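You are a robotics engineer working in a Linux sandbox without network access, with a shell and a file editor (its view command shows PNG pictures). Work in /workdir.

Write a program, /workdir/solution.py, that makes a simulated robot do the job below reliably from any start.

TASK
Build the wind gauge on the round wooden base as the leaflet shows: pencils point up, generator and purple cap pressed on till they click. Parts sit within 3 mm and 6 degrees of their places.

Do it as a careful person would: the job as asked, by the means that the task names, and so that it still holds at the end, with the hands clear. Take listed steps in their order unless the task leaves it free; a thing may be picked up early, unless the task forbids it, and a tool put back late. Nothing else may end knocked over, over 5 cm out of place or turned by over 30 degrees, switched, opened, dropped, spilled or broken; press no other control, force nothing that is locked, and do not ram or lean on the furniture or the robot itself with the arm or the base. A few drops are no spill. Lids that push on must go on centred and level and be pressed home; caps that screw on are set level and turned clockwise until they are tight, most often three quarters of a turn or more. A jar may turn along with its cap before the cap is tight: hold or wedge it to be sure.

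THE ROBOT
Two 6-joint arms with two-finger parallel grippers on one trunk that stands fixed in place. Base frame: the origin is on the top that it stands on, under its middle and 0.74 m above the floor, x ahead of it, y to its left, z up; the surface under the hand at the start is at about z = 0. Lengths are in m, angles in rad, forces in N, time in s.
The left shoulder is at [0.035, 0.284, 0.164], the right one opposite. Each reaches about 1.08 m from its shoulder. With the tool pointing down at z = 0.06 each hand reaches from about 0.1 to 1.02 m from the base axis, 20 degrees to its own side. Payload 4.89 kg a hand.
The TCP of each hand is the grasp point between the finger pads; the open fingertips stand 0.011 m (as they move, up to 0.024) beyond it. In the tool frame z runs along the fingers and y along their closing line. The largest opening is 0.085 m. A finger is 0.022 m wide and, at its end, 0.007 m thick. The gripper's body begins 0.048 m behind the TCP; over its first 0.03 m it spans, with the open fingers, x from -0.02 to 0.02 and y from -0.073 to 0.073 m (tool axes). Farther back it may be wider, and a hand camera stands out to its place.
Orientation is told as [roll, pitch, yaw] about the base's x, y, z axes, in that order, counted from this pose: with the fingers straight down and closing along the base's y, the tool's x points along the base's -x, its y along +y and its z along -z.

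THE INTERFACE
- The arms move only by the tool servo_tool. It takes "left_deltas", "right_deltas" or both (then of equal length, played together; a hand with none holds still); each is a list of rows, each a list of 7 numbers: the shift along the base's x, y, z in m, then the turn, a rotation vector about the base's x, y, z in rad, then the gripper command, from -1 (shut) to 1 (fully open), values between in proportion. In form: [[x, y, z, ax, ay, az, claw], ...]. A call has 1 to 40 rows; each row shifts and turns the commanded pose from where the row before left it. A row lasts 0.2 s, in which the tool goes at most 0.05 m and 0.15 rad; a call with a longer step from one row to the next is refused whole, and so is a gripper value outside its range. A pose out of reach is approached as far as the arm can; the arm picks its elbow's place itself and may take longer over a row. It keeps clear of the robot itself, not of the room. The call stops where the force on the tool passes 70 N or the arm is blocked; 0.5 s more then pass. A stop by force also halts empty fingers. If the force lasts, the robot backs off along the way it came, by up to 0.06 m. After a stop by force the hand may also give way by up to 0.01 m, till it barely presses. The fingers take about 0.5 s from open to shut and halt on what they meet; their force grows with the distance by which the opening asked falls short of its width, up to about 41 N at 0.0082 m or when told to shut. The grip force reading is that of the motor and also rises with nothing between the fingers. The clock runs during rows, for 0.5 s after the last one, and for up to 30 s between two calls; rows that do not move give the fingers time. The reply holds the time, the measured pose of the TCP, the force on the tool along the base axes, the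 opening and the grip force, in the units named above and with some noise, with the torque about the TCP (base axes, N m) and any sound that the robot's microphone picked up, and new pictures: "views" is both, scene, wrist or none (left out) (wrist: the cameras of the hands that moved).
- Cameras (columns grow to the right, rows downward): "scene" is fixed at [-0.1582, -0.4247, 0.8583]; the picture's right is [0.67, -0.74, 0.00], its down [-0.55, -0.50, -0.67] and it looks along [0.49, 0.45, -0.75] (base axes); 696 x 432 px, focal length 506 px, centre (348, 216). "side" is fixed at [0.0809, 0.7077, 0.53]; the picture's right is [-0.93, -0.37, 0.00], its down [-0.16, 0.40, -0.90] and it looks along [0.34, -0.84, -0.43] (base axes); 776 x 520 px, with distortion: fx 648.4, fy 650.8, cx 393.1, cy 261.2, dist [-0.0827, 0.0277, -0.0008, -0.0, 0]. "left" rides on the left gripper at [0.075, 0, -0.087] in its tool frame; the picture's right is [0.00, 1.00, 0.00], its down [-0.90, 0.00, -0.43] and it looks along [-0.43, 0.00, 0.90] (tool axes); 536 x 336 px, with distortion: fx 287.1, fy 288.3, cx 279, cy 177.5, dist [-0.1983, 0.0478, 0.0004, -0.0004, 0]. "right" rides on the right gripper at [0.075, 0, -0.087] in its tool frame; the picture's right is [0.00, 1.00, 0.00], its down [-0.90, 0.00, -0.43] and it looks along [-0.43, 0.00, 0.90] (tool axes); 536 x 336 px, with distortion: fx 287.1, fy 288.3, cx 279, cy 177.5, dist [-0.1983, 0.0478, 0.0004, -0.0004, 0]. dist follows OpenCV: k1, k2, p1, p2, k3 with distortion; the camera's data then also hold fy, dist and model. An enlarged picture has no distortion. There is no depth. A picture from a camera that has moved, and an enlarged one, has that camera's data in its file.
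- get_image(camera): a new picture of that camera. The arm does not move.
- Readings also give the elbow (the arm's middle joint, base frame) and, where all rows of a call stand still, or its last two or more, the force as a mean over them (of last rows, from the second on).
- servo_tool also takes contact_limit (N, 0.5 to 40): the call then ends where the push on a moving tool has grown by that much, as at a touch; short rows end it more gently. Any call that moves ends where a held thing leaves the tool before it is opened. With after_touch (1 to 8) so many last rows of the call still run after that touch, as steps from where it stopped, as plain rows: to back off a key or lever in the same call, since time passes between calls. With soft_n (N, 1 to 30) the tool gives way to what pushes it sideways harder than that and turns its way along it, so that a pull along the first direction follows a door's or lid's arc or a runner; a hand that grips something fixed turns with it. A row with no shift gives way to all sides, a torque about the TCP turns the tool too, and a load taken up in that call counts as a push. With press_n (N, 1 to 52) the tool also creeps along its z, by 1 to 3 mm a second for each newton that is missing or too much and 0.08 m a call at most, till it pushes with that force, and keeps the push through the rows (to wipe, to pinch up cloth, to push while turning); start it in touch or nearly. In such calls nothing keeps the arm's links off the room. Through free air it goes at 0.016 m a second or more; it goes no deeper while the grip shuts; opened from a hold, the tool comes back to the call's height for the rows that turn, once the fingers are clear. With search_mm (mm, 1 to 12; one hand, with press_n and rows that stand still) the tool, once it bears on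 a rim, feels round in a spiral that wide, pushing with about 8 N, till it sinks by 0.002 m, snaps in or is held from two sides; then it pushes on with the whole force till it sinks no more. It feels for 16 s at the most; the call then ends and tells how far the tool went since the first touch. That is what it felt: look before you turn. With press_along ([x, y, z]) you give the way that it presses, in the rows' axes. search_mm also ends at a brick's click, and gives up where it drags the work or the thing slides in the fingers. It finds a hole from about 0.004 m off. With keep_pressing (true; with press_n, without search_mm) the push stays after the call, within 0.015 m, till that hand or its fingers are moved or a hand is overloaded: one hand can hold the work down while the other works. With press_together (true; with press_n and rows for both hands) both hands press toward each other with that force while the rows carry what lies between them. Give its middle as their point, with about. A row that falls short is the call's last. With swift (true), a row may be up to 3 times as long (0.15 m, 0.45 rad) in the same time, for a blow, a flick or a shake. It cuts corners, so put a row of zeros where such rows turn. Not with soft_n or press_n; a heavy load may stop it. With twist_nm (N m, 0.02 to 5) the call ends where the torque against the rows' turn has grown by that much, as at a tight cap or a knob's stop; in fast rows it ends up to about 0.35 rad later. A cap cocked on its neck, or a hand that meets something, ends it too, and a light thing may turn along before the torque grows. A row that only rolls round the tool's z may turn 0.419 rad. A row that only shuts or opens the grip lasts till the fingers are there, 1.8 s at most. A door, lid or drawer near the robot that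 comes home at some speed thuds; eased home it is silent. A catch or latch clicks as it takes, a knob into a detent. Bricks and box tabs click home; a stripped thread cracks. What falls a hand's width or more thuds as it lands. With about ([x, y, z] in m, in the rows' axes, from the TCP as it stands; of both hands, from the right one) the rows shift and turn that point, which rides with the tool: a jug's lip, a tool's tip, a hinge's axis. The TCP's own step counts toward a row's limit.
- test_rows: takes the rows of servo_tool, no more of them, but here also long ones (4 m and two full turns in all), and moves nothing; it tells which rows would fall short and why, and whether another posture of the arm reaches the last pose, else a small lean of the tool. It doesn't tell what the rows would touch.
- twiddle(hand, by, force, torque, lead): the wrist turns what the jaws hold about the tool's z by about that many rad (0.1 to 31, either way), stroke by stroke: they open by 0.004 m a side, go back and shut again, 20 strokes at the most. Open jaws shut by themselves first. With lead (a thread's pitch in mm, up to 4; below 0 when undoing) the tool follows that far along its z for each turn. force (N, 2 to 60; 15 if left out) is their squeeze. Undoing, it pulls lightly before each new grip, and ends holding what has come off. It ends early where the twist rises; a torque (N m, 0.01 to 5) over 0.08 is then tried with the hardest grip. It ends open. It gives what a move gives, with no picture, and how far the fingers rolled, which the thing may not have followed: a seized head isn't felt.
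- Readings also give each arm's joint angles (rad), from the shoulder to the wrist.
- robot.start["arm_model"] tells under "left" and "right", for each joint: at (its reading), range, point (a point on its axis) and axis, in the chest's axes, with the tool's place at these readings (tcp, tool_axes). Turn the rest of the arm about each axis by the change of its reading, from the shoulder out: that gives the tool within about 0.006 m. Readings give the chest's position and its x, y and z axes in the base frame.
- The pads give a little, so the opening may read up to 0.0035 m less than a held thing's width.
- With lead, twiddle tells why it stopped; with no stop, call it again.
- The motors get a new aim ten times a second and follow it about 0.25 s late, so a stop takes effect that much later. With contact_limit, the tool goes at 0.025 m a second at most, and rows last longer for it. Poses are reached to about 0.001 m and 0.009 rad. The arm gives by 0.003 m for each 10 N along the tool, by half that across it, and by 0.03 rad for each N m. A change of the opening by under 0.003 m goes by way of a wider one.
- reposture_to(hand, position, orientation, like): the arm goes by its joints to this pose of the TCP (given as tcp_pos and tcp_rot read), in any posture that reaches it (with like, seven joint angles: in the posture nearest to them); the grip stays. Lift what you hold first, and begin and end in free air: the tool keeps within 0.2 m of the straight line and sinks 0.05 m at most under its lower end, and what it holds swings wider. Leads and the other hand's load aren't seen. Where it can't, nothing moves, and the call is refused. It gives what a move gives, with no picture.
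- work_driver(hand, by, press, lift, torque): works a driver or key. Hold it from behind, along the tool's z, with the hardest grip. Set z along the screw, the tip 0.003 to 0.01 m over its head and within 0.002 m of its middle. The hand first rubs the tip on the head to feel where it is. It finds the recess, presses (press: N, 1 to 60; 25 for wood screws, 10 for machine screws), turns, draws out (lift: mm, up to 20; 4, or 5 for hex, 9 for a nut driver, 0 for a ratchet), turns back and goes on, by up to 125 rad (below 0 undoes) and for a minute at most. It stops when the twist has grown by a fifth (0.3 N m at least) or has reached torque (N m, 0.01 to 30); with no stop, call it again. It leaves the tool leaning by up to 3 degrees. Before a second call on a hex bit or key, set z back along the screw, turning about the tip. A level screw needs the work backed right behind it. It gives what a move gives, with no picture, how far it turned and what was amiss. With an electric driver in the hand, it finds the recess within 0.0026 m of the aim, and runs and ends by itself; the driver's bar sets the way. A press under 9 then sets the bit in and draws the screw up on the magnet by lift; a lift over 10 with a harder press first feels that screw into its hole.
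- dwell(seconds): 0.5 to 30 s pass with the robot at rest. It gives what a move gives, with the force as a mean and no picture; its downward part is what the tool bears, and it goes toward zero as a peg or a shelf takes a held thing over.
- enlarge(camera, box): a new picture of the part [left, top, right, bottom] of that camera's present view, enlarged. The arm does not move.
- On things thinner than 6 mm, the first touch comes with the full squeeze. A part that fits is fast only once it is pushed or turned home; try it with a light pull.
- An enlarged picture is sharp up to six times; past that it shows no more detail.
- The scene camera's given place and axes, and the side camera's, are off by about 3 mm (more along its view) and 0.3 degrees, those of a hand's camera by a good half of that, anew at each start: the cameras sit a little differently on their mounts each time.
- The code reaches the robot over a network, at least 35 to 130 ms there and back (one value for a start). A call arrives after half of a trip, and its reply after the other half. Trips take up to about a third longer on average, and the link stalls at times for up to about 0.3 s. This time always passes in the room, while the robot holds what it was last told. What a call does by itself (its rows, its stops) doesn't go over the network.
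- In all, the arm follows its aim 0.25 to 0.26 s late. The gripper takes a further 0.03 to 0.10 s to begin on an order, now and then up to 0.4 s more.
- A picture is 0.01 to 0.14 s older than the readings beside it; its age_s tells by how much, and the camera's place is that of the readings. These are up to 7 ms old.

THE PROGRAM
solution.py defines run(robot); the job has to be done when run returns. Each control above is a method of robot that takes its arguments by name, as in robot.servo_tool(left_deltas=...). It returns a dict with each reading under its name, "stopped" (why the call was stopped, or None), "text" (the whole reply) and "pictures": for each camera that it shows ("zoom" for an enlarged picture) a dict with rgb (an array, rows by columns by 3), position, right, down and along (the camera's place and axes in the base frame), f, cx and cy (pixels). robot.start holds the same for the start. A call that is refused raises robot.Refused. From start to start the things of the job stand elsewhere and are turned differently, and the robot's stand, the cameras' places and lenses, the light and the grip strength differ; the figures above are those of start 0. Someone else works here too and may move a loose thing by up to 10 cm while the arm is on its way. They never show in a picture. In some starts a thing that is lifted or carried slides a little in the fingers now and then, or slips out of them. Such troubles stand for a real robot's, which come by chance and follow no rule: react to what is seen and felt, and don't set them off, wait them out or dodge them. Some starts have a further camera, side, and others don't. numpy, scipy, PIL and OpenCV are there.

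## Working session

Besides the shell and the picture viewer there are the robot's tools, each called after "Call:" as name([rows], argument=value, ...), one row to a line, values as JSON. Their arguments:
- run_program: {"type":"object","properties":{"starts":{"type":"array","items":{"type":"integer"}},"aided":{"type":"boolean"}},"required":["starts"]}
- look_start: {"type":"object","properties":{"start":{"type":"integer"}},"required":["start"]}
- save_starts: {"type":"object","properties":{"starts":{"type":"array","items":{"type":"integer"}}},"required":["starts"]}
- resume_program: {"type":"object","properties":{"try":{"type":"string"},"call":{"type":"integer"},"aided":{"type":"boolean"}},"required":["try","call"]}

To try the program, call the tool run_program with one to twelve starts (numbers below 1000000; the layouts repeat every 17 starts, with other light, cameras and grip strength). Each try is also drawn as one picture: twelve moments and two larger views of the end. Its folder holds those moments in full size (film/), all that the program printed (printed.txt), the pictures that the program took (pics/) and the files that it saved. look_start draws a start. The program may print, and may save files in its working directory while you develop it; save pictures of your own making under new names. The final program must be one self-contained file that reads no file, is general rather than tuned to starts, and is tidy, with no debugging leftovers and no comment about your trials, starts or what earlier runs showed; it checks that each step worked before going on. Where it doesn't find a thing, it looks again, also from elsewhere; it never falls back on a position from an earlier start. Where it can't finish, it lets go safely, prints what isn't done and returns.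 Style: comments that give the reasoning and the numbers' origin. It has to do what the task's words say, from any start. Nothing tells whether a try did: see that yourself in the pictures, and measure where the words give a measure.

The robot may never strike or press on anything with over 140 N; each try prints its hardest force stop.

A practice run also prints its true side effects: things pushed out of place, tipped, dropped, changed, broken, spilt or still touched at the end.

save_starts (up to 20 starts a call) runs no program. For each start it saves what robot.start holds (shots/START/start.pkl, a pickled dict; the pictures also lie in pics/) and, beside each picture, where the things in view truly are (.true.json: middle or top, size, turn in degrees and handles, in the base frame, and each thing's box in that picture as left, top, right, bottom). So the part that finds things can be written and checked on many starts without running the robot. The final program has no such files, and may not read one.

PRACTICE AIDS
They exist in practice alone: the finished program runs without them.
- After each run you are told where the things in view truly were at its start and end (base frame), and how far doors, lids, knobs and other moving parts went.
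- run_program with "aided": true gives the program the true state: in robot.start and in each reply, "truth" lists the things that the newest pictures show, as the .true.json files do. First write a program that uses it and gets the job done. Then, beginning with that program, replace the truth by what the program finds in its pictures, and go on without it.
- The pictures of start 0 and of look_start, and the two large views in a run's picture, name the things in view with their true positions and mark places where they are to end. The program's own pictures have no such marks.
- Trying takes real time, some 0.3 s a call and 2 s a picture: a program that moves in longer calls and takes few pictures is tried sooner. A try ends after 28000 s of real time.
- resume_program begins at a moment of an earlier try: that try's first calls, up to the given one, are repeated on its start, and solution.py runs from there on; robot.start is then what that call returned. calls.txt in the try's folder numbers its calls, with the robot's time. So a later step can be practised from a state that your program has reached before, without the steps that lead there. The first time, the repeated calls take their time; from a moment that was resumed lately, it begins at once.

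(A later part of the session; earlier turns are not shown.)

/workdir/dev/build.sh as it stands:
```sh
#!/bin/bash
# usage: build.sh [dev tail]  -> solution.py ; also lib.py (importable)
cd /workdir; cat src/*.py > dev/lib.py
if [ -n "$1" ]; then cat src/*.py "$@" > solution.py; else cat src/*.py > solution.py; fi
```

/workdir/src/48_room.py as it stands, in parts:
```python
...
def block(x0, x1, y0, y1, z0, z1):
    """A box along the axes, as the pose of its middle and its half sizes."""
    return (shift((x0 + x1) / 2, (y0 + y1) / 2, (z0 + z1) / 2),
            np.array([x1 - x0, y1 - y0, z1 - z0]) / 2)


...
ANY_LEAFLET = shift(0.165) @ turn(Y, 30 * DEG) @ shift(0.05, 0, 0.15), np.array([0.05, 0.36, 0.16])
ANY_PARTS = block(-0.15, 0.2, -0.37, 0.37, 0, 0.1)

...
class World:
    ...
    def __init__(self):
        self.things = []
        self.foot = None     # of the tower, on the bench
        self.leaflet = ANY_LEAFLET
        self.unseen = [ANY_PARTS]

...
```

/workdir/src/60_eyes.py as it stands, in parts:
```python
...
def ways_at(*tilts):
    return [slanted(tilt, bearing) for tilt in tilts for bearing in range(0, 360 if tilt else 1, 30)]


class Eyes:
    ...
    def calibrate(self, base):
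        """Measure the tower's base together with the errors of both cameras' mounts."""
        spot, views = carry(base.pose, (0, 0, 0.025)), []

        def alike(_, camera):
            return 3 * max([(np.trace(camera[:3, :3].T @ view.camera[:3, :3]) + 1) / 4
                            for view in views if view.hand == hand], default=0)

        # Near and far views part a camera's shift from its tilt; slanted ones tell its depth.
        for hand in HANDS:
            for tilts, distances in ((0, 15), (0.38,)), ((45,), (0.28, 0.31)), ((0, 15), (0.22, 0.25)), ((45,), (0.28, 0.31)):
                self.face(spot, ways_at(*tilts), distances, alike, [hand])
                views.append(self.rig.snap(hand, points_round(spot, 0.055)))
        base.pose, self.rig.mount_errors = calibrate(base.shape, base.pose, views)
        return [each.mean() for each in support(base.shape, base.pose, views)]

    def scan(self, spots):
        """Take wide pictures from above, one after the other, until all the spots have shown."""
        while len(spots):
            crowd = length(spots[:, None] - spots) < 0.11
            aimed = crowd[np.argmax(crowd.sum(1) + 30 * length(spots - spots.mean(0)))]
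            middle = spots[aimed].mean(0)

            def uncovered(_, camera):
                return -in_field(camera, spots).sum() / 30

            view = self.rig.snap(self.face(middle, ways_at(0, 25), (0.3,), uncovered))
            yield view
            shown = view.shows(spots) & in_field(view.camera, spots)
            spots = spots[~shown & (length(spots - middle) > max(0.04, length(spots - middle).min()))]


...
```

Call:
run_program(starts=[1,11,14], aided=true)

```text
start 1: the program ran to its end; ended at 0 s after 0 calls; force stops 0; side effects: none; picture: runs/015_start1/film.png
truly, at the start (base frame, m): half pencil middle [0.27, 0.32, 0.056], turned -90.0 degrees; spacer sleeve middle [0.215, 0.077, 0.032], turned -85.0 degrees; half pencil middle [0.325, 0.32, 0.056], turned -70.0 degrees; spacer sleeve middle [0.229, 0.362, 0.032], turned 175.0 degrees; half pencil middle [0.38, 0.32, 0.056], turned -50.0 degrees; spacer sleeve middle [0.157, 0.315, 0.02], turned 13.0 degrees; tower deck middle [0.334, 0.463, 0.022], turned -90.0 degrees; rotor hub middle [0.164, 0.081, 0.009], turned -95.0 degrees; wind scoop middle [0.436, -0.01, 0.019], turned 151.0 degrees; wind scoop middle [0.447, 0.077, 0.02], turned 99.0 degrees; wind scoop middle [0.169, -0.069, 0.007], turned 75.0 degrees; wind scoop middle [0.351, -0.03, 0.023], turned -85.0 degrees; locking disc middle [0.228, -0.044, 0.016], turned 21.0 degrees; small generator middle [0.438, -0.072, 0.043], turned 69.0 degrees; spindle cap middle [0.173, 0.207, 0.008], turned 157.0 degrees; wind gauge leaflet middle [0.612, 0.198, 0.133], turned -89.0 degrees
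truly, at the end (base frame, m): half pencil middle [0.27, 0.32, 0.056], turned -90.0 degrees; spacer sleeve middle [0.215, 0.077, 0.032], turned -85.0 degrees; half pencil middle [0.325, 0.32, 0.056], turned -70.0 degrees; spacer sleeve middle [0.229, 0.362, 0.032], turned 175.0 degrees; half pencil middle [0.38, 0.32, 0.056], turned -50.0 degrees; spacer sleeve middle [0.157, 0.315, 0.02], turned 13.0 degrees; tower deck middle [0.334, 0.463, 0.022], turned -90.0 degrees; rotor hub middle [0.164, 0.081, 0.009], turned -95.0 degrees; wind scoop middle [0.436, -0.01, 0.019], turned 151.0 degrees; wind scoop middle [0.447, 0.077, 0.02], turned 99.0 degrees; wind scoop middle [0.169, -0.069, 0.007], turned 75.0 degrees; wind scoop middle [0.351, -0.03, 0.023], turned -85.0 degrees; locking disc middle [0.228, -0.044, 0.016], turned 21.0 degrees; small generator middle [0.438, -0.072, 0.043], turned 69.0 degrees; spindle cap middle [0.173, 0.207, 0.008], turned 157.0 degrees; wind gauge leaflet middle [0.612, 0.198, 0.133], turned -89.0 degrees
Traceback (most recent call last):
  File "solution.py", line 1933, in run
    log('cal',np.array(b.eyes.calibrate(base)),base.pose[:3,3]*1000,[d6(np.eye(4),e) for e in b.rig.mount_errors.values()])
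                       ~~~~~~~~~~~~~~~~^^^^^^
  File "solution.py", line 1620, in calibrate
    self.face(spot, ways_at(*tilts), distances, alike, [hand])
    ~~~~~~~~~^^^^^^^^^^^^^^^^^^^^^^^^^^^^^^^^^^^^^^^^^^^^^^^^^
  File "solution.py", line 1575, in face
    raise Setback("no camera can get a view of that spot")
<run_path>.Setback: no camera can get a view of that spot

start 11: the program ran to its end; ended at 0 s after 0 calls; force stops 0; side effects: none; picture: runs/015_start11/film.png
truly, at the start (base frame, m): half pencil middle [0.22, 0.32, 0.056], turned -90.0 degrees; spacer sleeve middle [0.284, 0.367, 0.032], turned -78.0 degrees; half pencil middle [0.275, 0.32, 0.056], turned -70.0 degrees; spacer sleeve middle [0.348, 0.37, 0.032], turned 70.0 degrees; half pencil middle [0.33, 0.32, 0.056], turned -50.0 degrees; spacer sleeve middle [0.215, 0.116, 0.032], turned 165.0 degrees; tower deck middle [0.284, 0.463, 0.022], turned -90.0 degrees; rotor hub middle [0.158, 0.33, 0.021], turned -82.0 degrees; wind scoop middle [0.165, 0.07, 0.019], turned 88.0 degrees; wind scoop middle [0.121, -0.002, 0.011], turned 180.0 degrees; wind scoop middle [0.365, -0.005, 0.019], turned 62.0 degrees; wind scoop middle [0.223, 0.009, 0.019], turned 7.0 degrees; locking disc middle [0.162, -0.08, 0.016], turned 102.0 degrees; small generator middle [0.171, 0.22, 0.043], turned 52.0 degrees; spindle cap middle [0.237, -0.038, 0.02], turned 80.0 degrees; calculator middle [0.57, -0.425, 0.01], turned -102.0 degrees
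truly, at the end (base frame, m): half pencil middle [0.22, 0.32, 0.056], turned -90.0 degrees; spacer sleeve middle [0.284, 0.367, 0.032], turned -78.0 degrees; half pencil middle [0.275, 0.32, 0.056], turned -70.0 degrees; spacer sleeve middle [0.348, 0.37, 0.032], turned 70.0 degrees; half pencil middle [0.33, 0.32, 0.056], turned -50.0 degrees; spacer sleeve middle [0.215, 0.116, 0.032], turned 165.0 degrees; tower deck middle [0.284, 0.463, 0.022], turned -90.0 degrees; rotor hub middle [0.158, 0.33, 0.021], turned -82.0 degrees; wind scoop middle [0.165, 0.07, 0.019], turned 88.0 degrees; wind scoop middle [0.121, -0.002, 0.011], turned 180.0 degrees; wind scoop middle [0.365, -0.005, 0.019], turned 62.0 degrees; wind scoop middle [0.223, 0.009, 0.019], turned 7.0 degrees; locking disc middle [0.162, -0.08, 0.016], turned 102.0 degrees; small generator middle [0.171, 0.22, 0.043], turned 52.0 degrees; spindle cap middle [0.237, -0.038, 0.02], turned 80.0 degrees; calculator middle [0.57, -0.425, 0.01], turned -102.0 degrees
Traceback (most recent call last):
  File "solution.py", line 1933, in run
    log('cal',np.array(b.eyes.calibrate(base)),base.pose[:3,3]*1000,[d6(np.eye(4),e) for e in b.rig.mount_errors.values()])
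                       ~~~~~~~~~~~~~~~~^^^^^^
  File "solution.py", line 1620, in calibrate
    self.face(spot, ways_at(*tilts), distances, alike, [hand])
    ~~~~~~~~~^^^^^^^^^^^^^^^^^^^^^^^^^^^^^^^^^^^^^^^^^^^^^^^^^
  File "solution.py", line 1575, in face
    raise Setback("no camera can get a view of that spot")
<run_path>.Setback: no camera can get a view of that spot

start 14: the program ran to its end; ended at 150 s after 88 calls; force stops 0; side effects: none; picture: runs/015_start14/film.png
truly, at the start (base frame, m): half pencil middle [0.27, 0.22, 0.056], turned -90.0 degrees; spacer sleeve middle [0.178, 0.148, 0.02], turned -112.0 degrees; half pencil middle [0.325, 0.22, 0.056], turned -70.0 degrees; spacer sleeve middle [0.16, 0.192, 0.02], turned 163.0 degrees; half pencil middle [0.38, 0.22, 0.056], turned -50.0 degrees; spacer sleeve middle [0.262, 0.264, 0.032], turned -28.0 degrees; tower deck middle [0.334, 0.363, 0.022], turned -90.0 degrees; rotor hub middle [0.243, -0.11, 0.021], turned 85.0 degrees; wind scoop middle [0.163, 0.04, 0.007], turned 34.0 degrees; wind scoop middle [0.357, 0.028, 0.019], turned 174.0 degrees; wind scoop middle [0.161, -0.054, 0.007], turned -147.0 degrees; wind scoop middle [0.411, -0.157, 0.019], turned -47.0 degrees; locking disc middle [0.44, -0.032, 0.016], turned -6.0 degrees; small generator middle [0.438, 0.134, 0.043], turned 140.0 degrees; spindle cap middle [0.377, -0.019, 0.02], turned 78.0 degrees; wind gauge leaflet middle [0.613, 0.051, 0.133], turned -87.0 degrees
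truly, at the end (base frame, m): half pencil middle [0.27, 0.22, 0.056], turned -90.0 degrees; spacer sleeve middle [0.178, 0.148, 0.02], turned -112.0 degrees; half pencil middle [0.325, 0.22, 0.056], turned -70.0 degrees; spacer sleeve middle [0.16, 0.192, 0.02], turned 163.0 degrees; half pencil middle [0.38, 0.22, 0.056], turned -50.0 degrees; spacer sleeve middle [0.262, 0.264, 0.032], turned -28.0 degrees; tower deck middle [0.334, 0.363, 0.022], turned -90.0 degrees; rotor hub middle [0.243, -0.11, 0.021], turned 85.0 degrees; wind scoop middle [0.163, 0.04, 0.007], turned 34.0 degrees; wind scoop middle [0.357, 0.028, 0.019], turned 174.0 degrees; wind scoop middle [0.161, -0.054, 0.007], turned -147.0 degrees; wind scoop middle [0.411, -0.157, 0.019], turned -47.0 degrees; locking disc middle [0.44, -0.032, 0.016], turned -6.0 degrees; small generator middle [0.438, 0.134, 0.043], turned 140.0 degrees; spindle cap middle [0.377, -0.019, 0.02], turned 78.0 degrees; tower base middle [0.335, 0.105, 0.028], turned -90.0 degrees
```

```bash
cd /workdir; for d in runs/01[567]_*; do echo $d; grep "^cal\|=====\|^end" $d/log.txt; stat -c '%w %y' $d/log.txt; done; cut -c1-150 runs/015*/log.txt
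```

```text
runs/015_start1
end call 0 pics 0 real 13 in calls 0
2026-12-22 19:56:59.317621845 +0000 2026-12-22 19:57:12.908908820 +0000
runs/015_start11
end call 0 pics 0 real 13 in calls 0
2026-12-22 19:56:58.557621813 +0000 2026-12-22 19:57:11.584092013 +0000
runs/015_start14
cal [0.83 0.85 0.87 0.8  0.81 0.8  0.86 0.87] [335.18 104.98  11.8 ] [array([-0.78,  1.53, -3.15,  0.03,  0.02,  0.16]), array([-0.91,  0.91,  1.51,  0.25,  0.08, -0.03])]
===== call 26 pics 8 real 49 in calls 44
end call 88 pics 37 real 129 in calls 121
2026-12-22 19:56:59.505621853 +0000 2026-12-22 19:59:08.445627291 +0000
end call 0 pics 0 real 13 in calls 0
end call 0 pics 0 real 13 in calls 0
   #1 t4.2 l 16r d[ -99.18 -351.81  -33.16] c0.04 {} -> [409.5 204.3 293.8] F[-0.21, -0.29, 0.07] op44.1 
   #4 t7.9 r 9r d[-113.35 -107.14   22.12] c0.04 {} -> [360.9 -91.4 291.1] F[-0.31, -0.22, -0.3] op44.0 
   #5 t14.2 l 29r d[  9.66 -65.38 -93.07] c0.04 {} -> [418.5 137.9 200.2] F[-0.31, -0.16, -0.04] op44.1 
   #8 t19.5 l 17r d[-26.82 -37.74 -15.21] c0.04 {} -> [392.3 100.  184.3] F[-0.31, -0.05, -0.19] op44.1 
   #11 t27.8 l 32r d[-170.6   -88.22   11.2 ] c0.04 {} -> [221.9  12.9 196.4] F[-0.3, -0.17, -0.15] op44.1 
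   #14 t32.0 l 12r d[-65.44 -28.25  95.22] c0.04 {} -> [156.3 -15.  292. ] F[0.04, -0.22, -0.02] op44.1 
   #15 t35.8 r 16r d[ -9.82 133.3   22.7 ] c0.04 {} -> [351.4  41.4 314. ] F[-0.07, 0.08, -0.04] op44.0 
   #18 t43.5 r 29r d[  52.16   -7.08 -117.97] c0.04 {} -> [403.   34.3 196.2] F[-0.22, -0.07, 0.1] op44.0 
   #21 t49.2 r 19r d[-48.5   88.66  -3.02] c0.04 {} -> [354.4 123.  194. ] F[0.03, -0.12, 0.32] op44.0 
   #24 t57.5 r 32r d[  48.49 -187.32  -41.51] c0.04 {} -> [403.2 -63.6 152.2] F[-0.34, -0.31, -0.36] op44.0 
cal [0.83 0.85 0.87 0.8  0.81 0.8  0.86 0.87] [335.18 104.98  11.8 ] [array([-0.78,  1.53, -3.15,  0.03,  0.02,  0.16]), array([-0.91,  0.91,  1.51,  
===== call 26 pics 8 real 49 in calls 44
   #27 t66.3 r 20r d[ -85.83 -115.91    9.8 ] c0.04 {} -> [ 317.9 -180.   162.2] F[-0.13, -0.1, 0.2] op44.0 
   #33 t70.0 r 8r d[130.07   0.49  44.89] c0.04 {} -> [ 447.6 -179.4  207.3] F[0.38, 0.07, 0.12] op44.0 
   #40 t76.6 l 22r d[ 237.61  242.04 -124.71] c0.04 {} -> [393.2 225.8 167.3] F[0.25, 0.09, -0.09] op44.1 
   #45 t80.2 l 8r d[ -29.19 -129.46   43.99] c0.04 {} -> [365.1  96.7 211.6] F[-0.17, -0.43, -0.13] op44.1 
   #51 t83.9 l 8r d[70.95 83.71 80.12] c0.04 {} -> [435.4 180.1 291.1] F[-0.06, 0.24, 0.14] op44.1 
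   #52 t89.3 r 24r d[-269.63  490.18  -26.36] c0.04 {} -> [178.  311.3 180.3] F[-0.05, 0.59, 0.16] op44.0 
   #55 t94.0 r 14r d[ -21.54 -296.05  111.32] c0.04 {} -> [157.   15.5 292.3] F[-0.02, -0.11, -0.22] op44.0 
   #56 t97.6 l 15r d[ -83.25 -276.75 -101.99] c0.04 {} -> [352.8 -96.3 188.8] F[0.12, -0.25, -0.17] op44.1 
   #59 t101.4 l 10r d[159.61 -64.71 -13.67] c0.04 {} -> [ 511.6 -162.   176. ] F[0.19, 0.25, -0.06] op44.1 
   #62 t104.6 r 7r d[ -5.28  67.39 -92.95] c0.04 {} -> [150.9  82.3 199.1] F[0.27, 0.13, 0.08] op44.0 
   #65 t112.3 r 21r d[ -24.35 -345.74  292.58] c0.04 {} -> [ 127.3 -263.5  491.1] F[-0.57, -0.37, -0.02] op44.0 
   #66 t117.5 l 23r d[-439.76  293.67  213.18] c0.04 {} -> [ 72.4 132.6 388.9] F[-0.11, 0.04, -0.13] op44.1 
   #67 t124.3 r 31r d[  17.44  589.79 -326.02] c0.04 {} -> [144.2 326.1 165.9] F[-0.18, 0.0, 0.08] op44.0 
   #70 t128.4 r 11r d[ 167.18 -132.25   25.7 ] c0.04 {} -> [311.  193.7 191.7] F[0.25, -0.19, -0.08] op44.0 
   #76 t132.3 r 9r d[ -49.39 -139.92   20.53] c0.04 {} -> [261.8  54.3 212.1] F[-0.45, -0.38, 0.04] op44.0 
   #79 t136.2 l 10r d[-76.14 129.74 102.68] c0.04 {} -> [ -4.2 262.  491.6] F[-0.06, 0.21, -0.04] op44.1 
   #80 t140.2 r 17r d[-157.22  231.04  -20.04] c0.04 {} -> [104.8 285.  191.1] F[-0.04, -0.1, 0.04] op44.0 
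   #83 t144.8 r 14r d[ 58.04  77.39 -26.02] c0.04 {} -> [163.6 362.7 165.4] F[-0.11, 0.15, -0.22] op44.0 
   #86 t149.0 r 12r d[267.19  -4.79  -4.02] c0.04 {} -> [430.3 357.7 162.2] F[0.13, -0.3, -0.32] op44.0 
end call 88 pics 37 real 129 in calls 121
```

```bash
cd /workdir; python - <<'E'
s=open('src/48_room.py').read()
s=s.replace("ANY_PARTS = block(-0.15, 0.2, -0.37, 0.37, 0, 0.1)","ANY_PARTS = [block(-0.15, 0.2, -0.37, 0.37, 0, 0.076), block(-0.075, 0.055, 0.105, 0.125, 0, 0.1)]").replace("self.unseen = [ANY_PARTS]","self.unseen = ANY_PARTS")
open('src/48_room.py','w').write(s)
s=open('src/60_eyes.py').read()
s=s.replace("ways_at(0, 25), (0.3,), uncovered","ways_at(0, 25), (0.34,), uncovered").replace("(0.22, 0.25)","(0.2, 0.23)").replace("(0.28, 0.31)","(0.25, 0.29)")
open('src/60_eyes.py','w').write(s)
E
dev/build.sh dev/harness.py dev/t_survey.py
```

```text
(no output)
```

Call:
run_program(starts=[1,2,4,5,6,7,8,10,11,12,15,16], aided=true)

```text
start 1: the program ran to its end; ended at 136 s after 73 calls; force stops 0; side effects: none; picture: runs/016_start1/film.png
truly, at the start (base frame, m): half pencil middle [0.27, 0.32, 0.056], turned -90.0 degrees; spacer sleeve middle [0.215, 0.077, 0.032], turned -85.0 degrees; half pencil middle [0.325, 0.32, 0.056], turned -70.0 degrees; spacer sleeve middle [0.229, 0.362, 0.032], turned 175.0 degrees; half pencil middle [0.38, 0.32, 0.056], turned -50.0 degrees; spacer sleeve middle [0.157, 0.315, 0.02], turned 13.0 degrees; tower deck middle [0.334, 0.463, 0.022], turned -90.0 degrees; rotor hub middle [0.164, 0.081, 0.009], turned -95.0 degrees; wind scoop middle [0.436, -0.01, 0.019], turned 151.0 degrees; wind scoop middle [0.447, 0.077, 0.02], turned 99.0 degrees; wind scoop middle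 [0.169, -0.069, 0.007], turned 75.0 degrees; wind scoop middle [0.351, -0.03, 0.023], turned -85.0 degrees; locking disc middle [0.228, -0.044, 0.016], turned 21.0 degrees; small generator middle [0.438, -0.072, 0.043], turned 69.0 degrees; spindle cap middle [0.173, 0.207, 0.008], turned 157.0 degrees; wind gauge leaflet middle [0.612, 0.198, 0.133], turned -89.0 degrees
truly, at the end (base frame, m): half pencil middle [0.27, 0.32, 0.056], turned -90.0 degrees; spacer sleeve middle [0.215, 0.077, 0.032], turned -85.0 degrees; half pencil middle [0.325, 0.32, 0.056], turned -70.0 degrees; spacer sleeve middle [0.229, 0.362, 0.032], turned 175.0 degrees; half pencil middle [0.38, 0.32, 0.056], turned -50.0 degrees; spacer sleeve middle [0.157, 0.315, 0.02], turned 13.0 degrees; tower deck middle [0.334, 0.463, 0.022], turned -90.0 degrees; rotor hub middle [0.164, 0.081, 0.009], turned -95.0 degrees; wind scoop middle [0.436, -0.01, 0.019], turned 151.0 degrees; wind scoop middle [0.447, 0.077, 0.02], turned 99.0 degrees; wind scoop middle [0.169, -0.069, 0.007], turned 75.0 degrees; wind scoop middle [0.351, -0.03, 0.023], turned -85.0 degrees; locking disc middle [0.228, -0.044, 0.016], turned 21.0 degrees; small generator middle [0.438, -0.072, 0.043], turned 69.0 degrees; spindle cap middle [0.173, 0.207, 0.008], turned 157.0 degrees; pink wiping cloth middle [0.276, 0.708, 0.026], its own corners [[0.311, 0.62, 0.014], [0.299, 0.691, 0.005], [0.241, 0.831, 0.046], [0.314, 0.649, 0.037]], 24% lying open
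Traceback (most recent call last):
  File "solution.py", line 1937, in run
    for v in b.eyes.scan(w.work_area()):
             ~~~~~~~~~~~^^^^^^^^^^^^^^^
  File "solution.py", line 1635, in scan
    view = self.rig.snap(self.face(middle, ways_at(0, 25), (0.34,), uncovered))
                         ~~~~~~~~~^^^^^^^^^^^^^^^^^^^^^^^^^^^^^^^^^^^^^^^^^^^^
  File "solution.py", line 1572, in face
    if aside is not None and not blocked and rig.travel({other(hand): aside, hand: posture}, still):
                                             ~~~~~~~~~~^^^^^^^^^^^^^^^^^^^^^^^^^^^^^^^^^^^^^^^^^^^^
  File "solution.py", line 1289, in travel
    self.follow(hand, path)
    ~~~~~~~~~~~^^^^^^^^^^^^
  File "solution.py", line 1249, in follow
    raise Setback(f"the {hand} arm fell short of its goal: {stopped}")
<run_path>.Setback: the right arm fell short of its goal: None

start 2: the program ran to its end; ended at 112 s after 72 calls; force stops 0; side effects: none; picture: runs/016_start2/film.png
truly, at the start (base frame, m): half pencil middle [0.27, 0.27, 0.056], turned -90.0 degrees; spacer sleeve middle [0.422, 0.341, 0.032], turned -92.0 degrees; half pencil middle [0.325, 0.27, 0.056], turned -70.0 degrees; spacer sleeve middle [0.231, 0.137, 0.032], turned 128.0 degrees; half pencil middle [0.38, 0.27, 0.056], turned -50.0 degrees; spacer sleeve middle [0.295, 0.436, 0.032], turned -9.0 degrees; tower deck middle [0.154, 0.281, 0.014], turned 134.0 degrees; rotor hub middle [0.47, -0.117, 0.021], turned -157.0 degrees; wind scoop middle [0.412, 0.076, 0.019], turned 154.0 degrees; wind scoop middle [0.19, 0.038, 0.015], turned -9.0 degrees; wind scoop middle [0.181, -0.056, 0.011], turned 141.0 degrees; wind scoop middle [0.273, -0.054, 0.019], turned 141.0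 degrees; locking disc middle [0.157, -0.187, 0.004], turned -139.0 degrees; small generator middle [0.174, 0.145, 0.031], turned -168.0 degrees; spindle cap middle [0.437, 0.016, 0.02], turned 145.0 degrees; tower base middle [0.335, 0.155, 0.028], turned -90.0 degrees
truly, at the end (base frame, m): half pencil middle [0.27, 0.27, 0.056], turned -90.0 degrees; spacer sleeve middle [0.422, 0.341, 0.032], turned -92.0 degrees; half pencil middle [0.325, 0.27, 0.056], turned -70.0 degrees; spacer sleeve middle [0.231, 0.137, 0.032], turned 128.0 degrees; half pencil middle [0.38, 0.27, 0.056], turned -50.0 degrees; spacer sleeve middle [0.295, 0.436, 0.032], turned -9.0 degrees; tower deck middle [0.154, 0.281, 0.014], turned 134.0 degrees; rotor hub middle [0.47, -0.117, 0.021], turned -157.0 degrees; wind scoop middle [0.412, 0.076, 0.019], turned 154.0 degrees; wind scoop middle [0.19, 0.038, 0.015], turned -9.0 degrees; wind scoop middle [0.181, -0.056, 0.011], turned 141.0 degrees; wind scoop middle [0.273, -0.054, 0.019], turned 141.0 degrees; locking disc middle [0.157, -0.187, 0.004], turned -139.0 degrees; small generator middle [0.174, 0.145, 0.031], turned -168.0 degrees; spindle cap middle [0.437, 0.016, 0.02], turned 145.0 degrees; tower base middle [0.335, 0.155, 0.028], turned -90.0 degrees

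start 4: the program ran to its end; ended at 108 s after 72 calls; force stops 0; side effects: none; picture: runs/016_start4/film.png
truly, at the start (base frame, m): half pencil middle [0.27, 0.07, 0.056], turned -90.0 degrees; spacer sleeve middle [0.197, 0.115, 0.032], turned 10.0 degrees; half pencil middle [0.325, 0.07, 0.056], turned -70.0 degrees; spacer sleeve middle [0.439, -0.101, 0.032], turned -134.0 degrees; half pencil middle [0.38, 0.07, 0.056], turned -50.0 degrees; spacer sleeve middle [0.391, 0.307, 0.007], turned -178.0 degrees; tower deck middle [0.16, 0.014, 0.015], turned 24.0 degrees; rotor hub middle [0.185, -0.198, 0.016], turned -162.0 degrees; wind scoop middle [0.156, -0.112, 0.007], turned 30.0 degrees; wind scoop middle [0.452, 0.101, 0.019], turned 117.0 degrees; wind scoop middle [0.402, -0.213, 0.019], turned -174.0 degrees; wind scoop middle [0.17, -0.266, 0.007], turned -97.0 degrees; locking disc middle [0.295, -0.138, 0.016], turned -83.0 degrees; small generator middle [0.46, -0.3, 0.043], turned 56.0 degrees; spindle cap middle [0.235, -0.296, 0.02], turned -119.0 degrees; wind gauge leaflet middle [0.599, -0.041, 0.133], turned -94.0 degrees
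truly, at the end (base frame, m): half pencil middle [0.27, 0.07, 0.056], turned -90.0 degrees; spacer sleeve middle [0.197, 0.115, 0.032], turned 10.0 degrees; half pencil middle [0.325, 0.07, 0.056], turned -70.0 degrees; spacer sleeve middle [0.439, -0.101, 0.032], turned -134.0 degrees; half pencil middle [0.38, 0.07, 0.056], turned -50.0 degrees; spacer sleeve middle [0.391, 0.307, 0.007], turned -178.0 degrees; tower deck middle [0.16, 0.014, 0.015], turned 24.0 degrees; rotor hub middle [0.185, -0.198, 0.016], turned -162.0 degrees; wind scoop middle [0.156, -0.112, 0.007], turned 30.0 degrees; wind scoop middle [0.452, 0.101, 0.019], turned 117.0 degrees; wind scoop middle [0.402, -0.213, 0.019], turned -174.0 degrees; wind scoop middle [0.17, -0.266, 0.007], turned -97.0 degrees; locking disc middle [0.295, -0.138, 0.016], turned -83.0 degrees; small generator middle [0.46, -0.3, 0.043], turned 56.0 degrees; spindle cap middle [0.235, -0.296, 0.02], turned -119.0 degrees; wind gauge leaflet middle [0.599, -0.041, 0.133], turned -94.0 degrees

start 5: the program ran to its end; ended at 130 s after 73 calls; force stops 0; side effects: none; picture: runs/016_start5/film.png
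truly, at the start (base frame, m): half pencil middle [0.27, 0.32, 0.056], turned -90.0 degrees; spacer sleeve middle [0.393, 0.486, 0.032], turned 80.0 degrees; half pencil middle [0.325, 0.32, 0.056], turned -70.0 degrees; spacer sleeve middle [0.302, 0.349, 0.032], turned -48.0 degrees; half pencil middle [0.38, 0.32, 0.056], turned -50.0 degrees; spacer sleeve middle [0.458, 0.122, 0.032], turned -33.0 degrees; tower deck middle [0.334, 0.463, 0.022], turned -90.0 degrees; rotor hub middle [0.303, 0.088, 0.021], turned -59.0 degrees; wind scoop middle [0.385, 0.094, 0.02], turned -106.0 degrees; wind scoop middle [0.413, 0.024, 0.019], turned 179.0 degrees; wind scoop middle [0.193, 0.279, 0.015], turned 62.0 degrees; wind scoop middle [0.355, -0.042, 0.022], turned -173.0 degrees; locking disc middle [0.159, 0.023, 0.004], turned -129.0 degrees; small generator middle [0.211, -0.036, 0.043], turned -179.0 degrees; spindle cap middle [0.419, -0.089, 0.02], turned 159.0 degrees; blue wiping cloth middle [0.295, 0.85, 0.023], its own corners [[0.339, 0.833, 0.005], [0.283, 0.759, 0.006], [0.28, 0.888, 0.035], [0.353, 0.936, 0.017]], 24% lying open
truly, at the end (base frame, m): half pencil middle [0.27, 0.32, 0.056], turned -90.0 degrees; spacer sleeve middle [0.393, 0.486, 0.032], turned 80.0 degrees; half pencil middle [0.325, 0.32, 0.056], turned -70.0 degrees; spacer sleeve middle [0.302, 0.349, 0.032], turned -48.0 degrees; half pencil middle [0.38, 0.32, 0.056], turned -50.0 degrees; spacer sleeve middle [0.458, 0.122, 0.032], turned -33.0 degrees; tower deck middle [0.334, 0.463, 0.022], turned -90.0 degrees; rotor hub middle [0.303, 0.088, 0.021], turned -59.0 degrees; wind scoop middle [0.385, 0.094, 0.02], turned -106.0 degrees; wind scoop middle [0.413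, 0.024, 0.019], turned 179.0 degrees; wind scoop middle [0.193, 0.279, 0.015], turned 62.0 degrees; wind scoop middle [0.355, -0.042, 0.022], turned -173.0 degrees; spindle cap middle [0.419, -0.089, 0.02], turned 159.0 degrees; pink wiping cloth middle [0.276, 0.708, 0.026], its own corners [[0.311, 0.62, 0.014], [0.299, 0.691, 0.005], [0.241, 0.831, 0.046], [0.314, 0.649, 0.037]], 24% lying open; tower base middle [0.335, 0.205, 0.028], turned -90.0 degrees; grey work board middle [0.335, 0.205, 0.02], turned -90.0 degrees
Traceback (most recent call last):
  File "solution.py", line 1937, in run
    for v in b.eyes.scan(w.work_area()):
             ~~~~~~~~~~~^^^^^^^^^^^^^^^
  File "solution.py", line 1635, in scan
    view = self.rig.snap(self.face(middle, ways_at(0, 25), (0.34,), uncovered))
                         ~~~~~~~~~^^^^^^^^^^^^^^^^^^^^^^^^^^^^^^^^^^^^^^^^^^^^
  File "solution.py", line 1572, in face
    if aside is not None and not blocked and rig.travel({other(hand): aside, hand: posture}, still):
                                             ~~~~~~~~~~^^^^^^^^^^^^^^^^^^^^^^^^^^^^^^^^^^^^^^^^^^^^
  File "solution.py", line 1289, in travel
    self.follow(hand, path)
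    ~~~~~~~~~~~^^^^^^^^^^^^
  File "solution.py", line 1249, in follow
    raise Setback(f"the {hand} arm fell short of its goal: {stopped}")
<run_path>.Setback: the right arm fell short of its goal: None

start 6: the program ran to its end; ended at 153 s after 83 calls; force stops 0; side effects: none; picture: runs/016_start6/film.png
truly, at the start (base frame, m): half pencil middle [0.27, 0.27, 0.056], turned -90.0 degrees; spacer sleeve middle [0.459, 0.197, 0.032], turned 14.0 degrees; half pencil middle [0.325, 0.27, 0.056], turned -70.0 degrees; spacer sleeve middle [0.219, 0.321, 0.032], turned -117.0 degrees; half pencil middle [0.38, 0.27, 0.056], turned -50.0 degrees; spacer sleeve middle [0.174, 0.303, 0.02], turned -66.0 degrees; tower deck middle [0.334, 0.413, 0.022], turned -90.0 degrees; rotor hub middle [0.239, 0.121, 0.021], turned 77.0 degrees; wind scoop middle [0.438, 0.054, 0.019], turned 129.0 degrees; wind scoop middle [0.332, 0.028, 0.022], turned 165.0 degrees; wind scoop middle [0.284, -0.078, 0.019], turned 139.0 degrees; wind scoop middle [0.474, -0.114, 0.012], turned -37.0 degrees; locking disc middle [0.186, 0.031, 0.012], turned 26.0 degrees; small generator middle [0.233, 0.188, 0.043], turned -48.0 degrees; spindle cap middle [0.177, -0.02, 0.008], turned 14.0 degrees; blue wiping cloth middle [0.295, 0.8, 0.023], its own corners [[0.339, 0.783, 0.005], [0.283, 0.709, 0.006], [0.28, 0.838, 0.035], [0.353, 0.886, 0.017]], 24% lying open
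truly, at the end (base frame, m): half pencil middle [0.27, 0.27, 0.056], turned -90.0 degrees; spacer sleeve middle [0.459, 0.197, 0.032], turned 14.0 degrees; half pencil middle [0.325, 0.27, 0.056], turned -70.0 degrees; spacer sleeve middle [0.219, 0.321, 0.032], turned -117.0 degrees; half pencil middle [0.38, 0.27, 0.056], turned -50.0 degrees; spacer sleeve middle [0.174, 0.303, 0.02], turned -66.0 degrees; tower deck middle [0.334, 0.413, 0.022], turned -90.0 degrees; rotor hub middle [0.239, 0.121, 0.021], turned 77.0 degrees; wind scoop middle [0.438, 0.054, 0.019], turned 129.0 degrees; wind scoop middle [0.332, 0.028, 0.022], turned 165.0 degrees; wind scoop middle [0.284, -0.078, 0.019], turned 139.0 degrees; wind scoop middle [0.474, -0.114, 0.012], turned -37.0 degrees; locking disc middle [0.186, 0.031, 0.012], turned 26.0 degrees; small generator middle [0.233, 0.188, 0.043], turned -48.0 degrees; spindle cap middle [0.177, -0.02, 0.008], turned 14.0 degrees; tower base middle [0.335, 0.155, 0.028], turned -90.0 degrees

start 7: the program ran to its end; ended at 121 s after 70 calls; force stops 0; side effects: none; picture: runs/016_start7/film.png
truly, at the start (base frame, m): half pencil middle [0.27, 0.17, 0.056], turned -90.0 degrees; spacer sleeve middle [0.161, 0.044, 0.02], turned 173.0 degrees; half pencil middle [0.325, 0.17, 0.056], turned -70.0 degrees; spacer sleeve middle [0.424, 0.188, 0.032], turned -115.0 degrees; half pencil middle [0.38, 0.17, 0.056], turned -50.0 degrees; spacer sleeve middle [0.459, 0.106, 0.032], turned -32.0 degrees; tower deck middle [0.186, 0.191, 0.02], turned -42.0 degrees; rotor hub middle [0.236, 0.036, 0.021], turned 117.0 degrees; wind scoop middle [0.233, -0.17, 0.019], turned -62.0 degrees;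 wind scoop middle [0.152, -0.028, 0.007], turned -132.0 degrees; wind scoop middle [0.277, -0.055, 0.019], turned 112.0 degrees; wind scoop middle [0.436, -0.221, 0.02], turned -178.0 degrees; locking disc middle [0.415, -0.155, 0.016], turned 114.0 degrees; small generator middle [0.232, 0.104, 0.043], turned 3.0 degrees; spindle cap middle [0.334, -0.095, 0.02], turned -27.0 degrees; wind gauge leaflet middle [0.599, -0.033, 0.133], turned -90.0 degrees
truly, at the end (base frame, m): half pencil middle [0.27, 0.17, 0.056], turned -90.0 degrees; spacer sleeve middle [0.161, 0.044, 0.02], turned 173.0 degrees; half pencil middle [0.325, 0.17, 0.056], turned -70.0 degrees; spacer sleeve middle [0.424, 0.188, 0.032], turned -115.0 degrees; half pencil middle [0.38, 0.17, 0.056], turned -50.0 degrees; spacer sleeve middle [0.459, 0.106, 0.032], turned -32.0 degrees; tower deck middle [0.186, 0.191, 0.02], turned -42.0 degrees; rotor hub middle [0.236, 0.036, 0.021], turned 117.0 degrees; wind scoop middle [0.233, -0.17, 0.019], turned -62.0 degrees; wind scoop middle [0.152, -0.028, 0.007], turned -132.0 degrees; wind scoop middle [0.277, -0.055, 0.019], turned 112.0 degrees; wind scoop middle [0.436, -0.221, 0.02], turned -178.0 degrees; locking disc middle [0.415, -0.155, 0.016], turned 114.0 degrees; small generator middle [0.232, 0.104, 0.043], turned 3.0 degrees; spindle cap middle [0.334, -0.095, 0.02], turned -27.0 degrees; wind gauge leaflet middle [0.599, -0.033, 0.133], turned -90.0 degrees

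start 8: the program ran to its end; ended at 154 s after 83 calls; force stops 0; side effects: none; picture: runs/016_start8/film.png
truly, at the start (base frame, m): half pencil middle [0.27, 0.27, 0.056], turned -90.0 degrees; spacer sleeve middle [0.23, 0.08, 0.032], turned -115.0 degrees; half pencil middle [0.325, 0.27, 0.056], turned -70.0 degrees; spacer sleeve middle [0.41, 0.294, 0.032], turned 136.0 degrees; half pencil middle [0.38, 0.27, 0.056], turned -50.0 degrees; spacer sleeve middle [0.379, 0.024, 0.032], turned -126.0 degrees; tower deck middle [0.334, 0.413, 0.022], turned -90.0 degrees; rotor hub middle [0.269, -0.134, 0.021], turned -101.0 degrees; wind scoop middle [0.297, 0.0, 0.019], turned 92.0 degrees; wind scoop middle [0.369, -0.02, 0.033], turned -1.0 degrees; wind scoop middle [0.419, -0.077, 0.019], turned -37.0 degrees; wind scoop middle [0.169, -0.088, 0.007], turned -121.0 degrees; locking disc middle [0.238, 0.166, 0.016], turned 10.0 degrees; small generator middle [0.177, 0.048, 0.031], turned -36.0 degrees; spindle cap middle [0.18, 0.0, 0.008], turned 90.0 degrees; safety goggles middle [0.61, 0.775, 0.037], turned -70.0 degrees
truly, at the end (base frame, m): half pencil middle [0.27, 0.27, 0.056], turned -90.0 degrees; spacer sleeve middle [0.23, 0.08, 0.032], turned -115.0 degrees; half pencil middle [0.325, 0.27, 0.056], turned -70.0 degrees; spacer sleeve middle [0.41, 0.294, 0.032], turned 136.0 degrees; half pencil middle [0.38, 0.27, 0.056], turned -50.0 degrees; spacer sleeve middle [0.379, 0.024, 0.032], turned -126.0 degrees; tower deck middle [0.334, 0.413, 0.022], turned -90.0 degrees; rotor hub middle [0.269, -0.134, 0.021], turned -101.0 degrees; wind scoop middle [0.297, 0.0, 0.019], turned 92.0 degrees; wind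 scoop middle [0.369, -0.02, 0.033], turned -1.0 degrees; wind scoop middle [0.419, -0.077, 0.019], turned -37.0 degrees; wind scoop middle [0.169, -0.088, 0.007], turned -121.0 degrees; locking disc middle [0.238, 0.166, 0.016], turned 10.0 degrees; small generator middle [0.177, 0.048, 0.031], turned -36.0 degrees; spindle cap middle [0.18, 0.0, 0.008], turned 90.0 degrees; tower base middle [0.335, 0.155, 0.028], turned -90.0 degrees

start 10: the program ran to its end; ended at 141 s after 77 calls; force stops 0; side effects: none; picture: runs/016_start10/film.png
truly, at the start (base frame, m): half pencil middle [0.27, 0.32, 0.056], turned -90.0 degrees; spacer sleeve middle [0.187, 0.373, 0.02], turned -122.0 degrees; half pencil middle [0.325, 0.32, 0.056], turned -70.0 degrees; spacer sleeve middle [0.164, 0.291, 0.007], turned -88.0 degrees; half pencil middle [0.38, 0.32, 0.056], turned -50.0 degrees; spacer sleeve middle [0.217, 0.226, 0.032], turned -159.0 degrees; tower deck middle [0.334, 0.463, 0.022], turned -90.0 degrees; rotor hub middle [0.272, -0.04, 0.021], turned 104.0 degrees; wind scoop middle [0.368, -0.006, 0.019], turned -14.0 degrees; wind scoop middle [0.152, -0.108, 0.011], turned -144.0 degrees; wind scoop middle [0.134, 0.011, 0.007], turned -106.0 degrees; wind scoop middle [0.231, 0.156, 0.019], turned 57.0 degrees; locking disc middle [0.44, 0.064, 0.016], turned -164.0 degrees; small generator middle [0.16, 0.11, 0.031], turned -159.0 degrees; spindle cap middle [0.313, 0.05, 0.02], turned 161.0 degrees; wind gauge leaflet middle [0.604, 0.14, 0.133], turned -95.0 degrees
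truly, at the end (base frame, m): half pencil middle [0.27, 0.32, 0.056], turned -90.0 degrees; spacer sleeve middle [0.187, 0.373, 0.02], turned -122.0 degrees; half pencil middle [0.325, 0.32, 0.056], turned -70.0 degrees; spacer sleeve middle [0.164, 0.291, 0.007], turned -88.0 degrees; half pencil middle [0.38, 0.32, 0.056], turned -50.0 degrees; spacer sleeve middle [0.217, 0.226, 0.032], turned -159.0 degrees; tower deck middle [0.334, 0.463, 0.022], turned -90.0 degrees; rotor hub middle [0.272, -0.04, 0.021], turned 104.0 degrees; wind scoop middle [0.368, -0.006, 0.019], turned -14.0 degrees; wind scoop middle [0.152, -0.108, 0.011], turned -144.0 degrees; wind scoop middle [0.134, 0.011, 0.007], turned -106.0 degrees; wind scoop middle [0.231, 0.156, 0.019], turned 57.0 degrees; locking disc middle [0.44, 0.064, 0.016], turned -164.0 degrees; small generator middle [0.16, 0.11, 0.031], turned -159.0 degrees; spindle cap middle [0.313, 0.05, 0.02], turned 161.0 degrees; tower base middle [0.335, 0.205, 0.028], turned -90.0 degrees
Traceback (most recent call last):
  File "solution.py", line 1937, in run
    for v in b.eyes.scan(w.work_area()):
             ~~~~~~~~~~~^^^^^^^^^^^^^^^
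  File "solution.py", line 1635, in scan
    view = self.rig.snap(self.face(middle, ways_at(0, 25), (0.34,), uncovered))
                         ~~~~~~~~~^^^^^^^^^^^^^^^^^^^^^^^^^^^^^^^^^^^^^^^^^^^^
  File "solution.py", line 1572, in face
    if aside is not None and not blocked and rig.travel({other(hand): aside, hand: posture}, still):
                                             ~~~~~~~~~~^^^^^^^^^^^^^^^^^^^^^^^^^^^^^^^^^^^^^^^^^^^^
  File "solution.py", line 1289, in travel
    self.follow(hand, path)
    ~~~~~~~~~~~^^^^^^^^^^^^
  File "solution.py", line 1249, in follow
    raise Setback(f"the {hand} arm fell short of its goal: {stopped}")
<run_path>.Setback: the right arm fell short of its goal: None

start 11: the program ran to its end; ended at 141 s after 90 calls; force stops 0; side effects: none; picture: runs/016_start11/film.png
truly, at the start (base frame, m): half pencil middle [0.22, 0.32, 0.056], turned -90.0 degrees; spacer sleeve middle [0.284, 0.367, 0.032], turned -78.0 degrees; half pencil middle [0.275, 0.32, 0.056], turned -70.0 degrees; spacer sleeve middle [0.348, 0.37, 0.032], turned 70.0 degrees; half pencil middle [0.33, 0.32, 0.056], turned -50.0 degrees; spacer sleeve middle [0.215, 0.116, 0.032], turned 165.0 degrees; tower deck middle [0.284, 0.463, 0.022], turned -90.0 degrees; rotor hub middle [0.158, 0.33, 0.021], turned -82.0 degrees; wind scoop middle [0.165, 0.07, 0.019], turned 88.0 degrees; wind scoop middle [0.121, -0.002, 0.011], turned 180.0 degrees; wind scoop middle [0.365, -0.005, 0.019], turned 62.0 degrees; wind scoop middle [0.223, 0.009, 0.019], turned 7.0 degrees; locking disc middle [0.162, -0.08, 0.016], turned 102.0 degrees; small generator middle [0.171, 0.22, 0.043], turned 52.0 degrees; spindle cap middle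 [0.237, -0.038, 0.02], turned 80.0 degrees; calculator middle [0.57, -0.425, 0.01], turned -102.0 degrees
truly, at the end (base frame, m): half pencil middle [0.22, 0.32, 0.056], turned -90.0 degrees; spacer sleeve middle [0.284, 0.367, 0.032], turned -78.0 degrees; half pencil middle [0.275, 0.32, 0.056], turned -70.0 degrees; spacer sleeve middle [0.348, 0.37, 0.032], turned 70.0 degrees; half pencil middle [0.33, 0.32, 0.056], turned -50.0 degrees; spacer sleeve middle [0.215, 0.116, 0.032], turned 165.0 degrees; tower deck middle [0.284, 0.463, 0.022], turned -90.0 degrees; rotor hub middle [0.158, 0.33, 0.021], turned -82.0 degrees; wind scoop middle [0.165, 0.07, 0.019], turned 88.0 degrees; wind scoop middle [0.121, -0.002, 0.011], turned 180.0 degrees; wind scoop middle [0.365, -0.005, 0.019], turned 62.0 degrees; wind scoop middle [0.223, 0.009, 0.019], turned 7.0 degrees; locking disc middle [0.162, -0.08, 0.016], turned 102.0 degrees; small generator middle [0.171, 0.22, 0.043], turned 52.0 degrees; spindle cap middle [0.237, -0.038, 0.02], turned 80.0 degrees; tower base middle [0.285, 0.205, 0.028], turned -90.0 degrees

start 12: the program ran to its end; ended at 101 s after 71 calls; force stops 0; side effects: none; picture: runs/016_start12/film.png
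truly, at the start (base frame, m): half pencil middle [0.27, 0.07, 0.056], turned -90.0 degrees; spacer sleeve middle [0.206, 0.008, 0.032], turned -7.0 degrees; half pencil middle [0.325, 0.07, 0.056], turned -70.0 degrees; spacer sleeve middle [0.418, 0.017, 0.032], turned 162.0 degrees; half pencil middle [0.38, 0.07, 0.056], turned -50.0 degrees; spacer sleeve middle [0.22, -0.124, 0.032], turned 69.0 degrees; tower deck middle [0.334, 0.213, 0.022], turned -90.0 degrees; rotor hub middle [0.228, -0.244, 0.021], turned 170.0 degrees; wind scoop middle [0.19, -0.289, 0.011], turned 139.0 degrees; wind scoop middle [0.405, -0.168, 0.019], turned -121.0 degrees; wind scoop middle [0.295, -0.166, 0.019], turned 19.0 degrees; wind scoop middle [0.145, -0.198, 0.007], turned -113.0 degrees; locking disc middle [0.22, -0.038, 0.016], turned 54.0 degrees; small generator middle [0.157, -0.15, 0.031], turned 87.0 degrees; spindle cap middle [0.46, -0.14, 0.02], turned 147.0 degrees; wind gauge leaflet middle [0.608, 0.029, 0.133], turned -94.0 degrees
truly, at the end (base frame, m): half pencil middle [0.27, 0.07, 0.056], turned -90.0 degrees; spacer sleeve middle [0.206, 0.008, 0.032], turned -7.0 degrees; half pencil middle [0.325, 0.07, 0.056], turned -70.0 degrees; spacer sleeve middle [0.418, 0.017, 0.032], turned 162.0 degrees; half pencil middle [0.38, 0.07, 0.056], turned -50.0 degrees; spacer sleeve middle [0.22, -0.124, 0.032], turned 69.0 degrees; tower deck middle [0.334, 0.213, 0.022], turned -90.0 degrees; rotor hub middle [0.228, -0.244, 0.021], turned 170.0 degrees; wind scoop middle [0.19, -0.289, 0.011], turned 139.0 degrees; wind scoop middle [0.405, -0.168, 0.019], turned -121.0 degrees; wind scoop middle [0.295, -0.166, 0.019], turned 19.0 degrees; wind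 scoop middle [0.145, -0.198, 0.007], turned -113.0 degrees; locking disc middle [0.22, -0.038, 0.016], turned 54.0 degrees; small generator middle [0.157, -0.15, 0.031], turned 87.0 degrees; spindle cap middle [0.46, -0.14, 0.02], turned 147.0 degrees; tower base middle [0.335, -0.045, 0.028], turned -90.0 degrees

start 15: the program ran to its end; ended at 107 s after 73 calls; force stops 0; side effects: none; picture: runs/016_start15/film.png
truly, at the start (base frame, m): half pencil middle [0.27, 0.07, 0.056], turned -90.0 degrees; spacer sleeve middle [0.424, 0.131, 0.032], turned -138.0 degrees; half pencil middle [0.325, 0.07, 0.056], turned -70.0 degrees; spacer sleeve middle [0.227, 0.09, 0.032], turned 81.0 degrees; half pencil middle [0.38, 0.07, 0.056], turned -50.0 degrees; spacer sleeve middle [0.428, -0.111, 0.032], turned -13.0 degrees; tower deck middle [0.334, 0.213, 0.022], turned -90.0 degrees; rotor hub middle [0.185, -0.377, 0.017], turned -17.0 degrees; wind scoop middle [0.401, -0.196, 0.019], turned -22.0 degrees; wind scoop middle [0.183, -0.234, 0.008], turned -93.0 degrees; wind scoop middle [0.273, -0.274, 0.019], turned -101.0 degrees; wind scoop middle [0.506, -0.331, 0.007], turned 60.0 degrees; locking disc middle [0.21, -0.072, 0.016], turned -63.0 degrees; small generator middle [0.439, 0.078, 0.043], turned -44.0 degrees; spindle cap middle [0.416, -0.233, 0.02], turned -19.0 degrees; wind gauge leaflet middle [0.614, -0.051, 0.133], turned -87.0 degrees
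truly, at the end (base frame, m): half pencil middle [0.27, 0.07, 0.056], turned -90.0 degrees; spacer sleeve middle [0.424, 0.131, 0.032], turned -138.0 degrees; half pencil middle [0.325, 0.07, 0.056], turned -70.0 degrees; spacer sleeve middle [0.227, 0.09, 0.032], turned 81.0 degrees; half pencil middle [0.38, 0.07, 0.056], turned -50.0 degrees; spacer sleeve middle [0.428, -0.111, 0.032], turned -13.0 degrees; tower deck middle [0.334, 0.213, 0.022], turned -90.0 degrees; rotor hub middle [0.185, -0.377, 0.017], turned -17.0 degrees; wind scoop middle [0.401, -0.196, 0.019], turned -22.0 degrees; wind scoop middle [0.183, -0.234, 0.008], turned -93.0 degrees; wind scoop middle [0.273, -0.274, 0.019], turned -101.0 degrees; wind scoop middle [0.506, -0.331, 0.007], turned 60.0 degrees; locking disc middle [0.21, -0.072, 0.016], turned -63.0 degrees; small generator middle [0.439, 0.078, 0.043], turned -44.0 degrees; spindle cap middle [0.416, -0.233, 0.02], turned -19.0 degrees; wind gauge leaflet middle [0.614, -0.051, 0.133], turned -87.0 degrees

start 16: the program ran to its end; ended at 131 s after 75 calls; force stops 0; side effects: none; picture: runs/016_start16/film.png
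truly, at the start (base frame, m): half pencil middle [0.27, 0.17, 0.056], turned -90.0 degrees; spacer sleeve middle [0.293, 0.141, 0.032], turned 21.0 degrees; half pencil middle [0.325, 0.17, 0.056], turned -70.0 degrees; spacer sleeve middle [0.24, 0.001, 0.032], turned 137.0 degrees; half pencil middle [0.38, 0.17, 0.056], turned -50.0 degrees; spacer sleeve middle [0.434, -0.111, 0.032], turned 101.0 degrees; tower deck middle [0.187, 0.219, 0.02], turned -178.0 degrees; rotor hub middle [0.179, -0.001, 0.015], turned 6.0 degrees; wind scoop middle [0.407, -0.069, 0.019], turned -29.0 degrees; wind scoop middle [0.281, -0.138, 0.019], turned -36.0 degrees; wind scoop middle [0.44, -0.193, 0.019], turned 95.0 degrees; wind scoop middle [0.173, -0.082, 0.007], turned 62.0 degrees; locking disc middle [0.231, -0.182, 0.016], turned -135.0 degrees; small generator middle [0.14, -0.13, 0.012], turned 93.0 degrees; spindle cap middle [0.302, -0.233, 0.02], turned 160.0 degrees; wind gauge leaflet middle [0.617, 0.006, 0.133], turned -91.0 degrees
truly, at the end (base frame, m): half pencil middle [0.27, 0.17, 0.056], turned -90.0 degrees; spacer sleeve middle [0.293, 0.141, 0.032], turned 21.0 degrees; half pencil middle [0.325, 0.17, 0.056], turned -70.0 degrees; spacer sleeve middle [0.24, 0.001, 0.032], turned 137.0 degrees; half pencil middle [0.38, 0.17, 0.056], turned -50.0 degrees; spacer sleeve middle [0.434, -0.111, 0.032], turned 101.0 degrees; tower deck middle [0.187, 0.219, 0.02], turned -178.0 degrees; rotor hub middle [0.179, -0.001, 0.015], turned 6.0 degrees; wind scoop middle [0.407, -0.069, 0.019], turned -29.0 degrees; wind scoop middle [0.281, -0.138, 0.019], turned -36.0 degrees; wind scoop middle [0.44, -0.193, 0.019], turned 95.0 degrees; wind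 scoop middle [0.173, -0.082, 0.007], turned 62.0 degrees; locking disc middle [0.231, -0.182, 0.016], turned -135.0 degrees; small generator middle [0.14, -0.13, 0.012], turned 93.0 degrees; spindle cap middle [0.302, -0.233, 0.02], turned 160.0 degrees; tower base middle [0.335, 0.055, 0.028], turned -90.0 degrees
```

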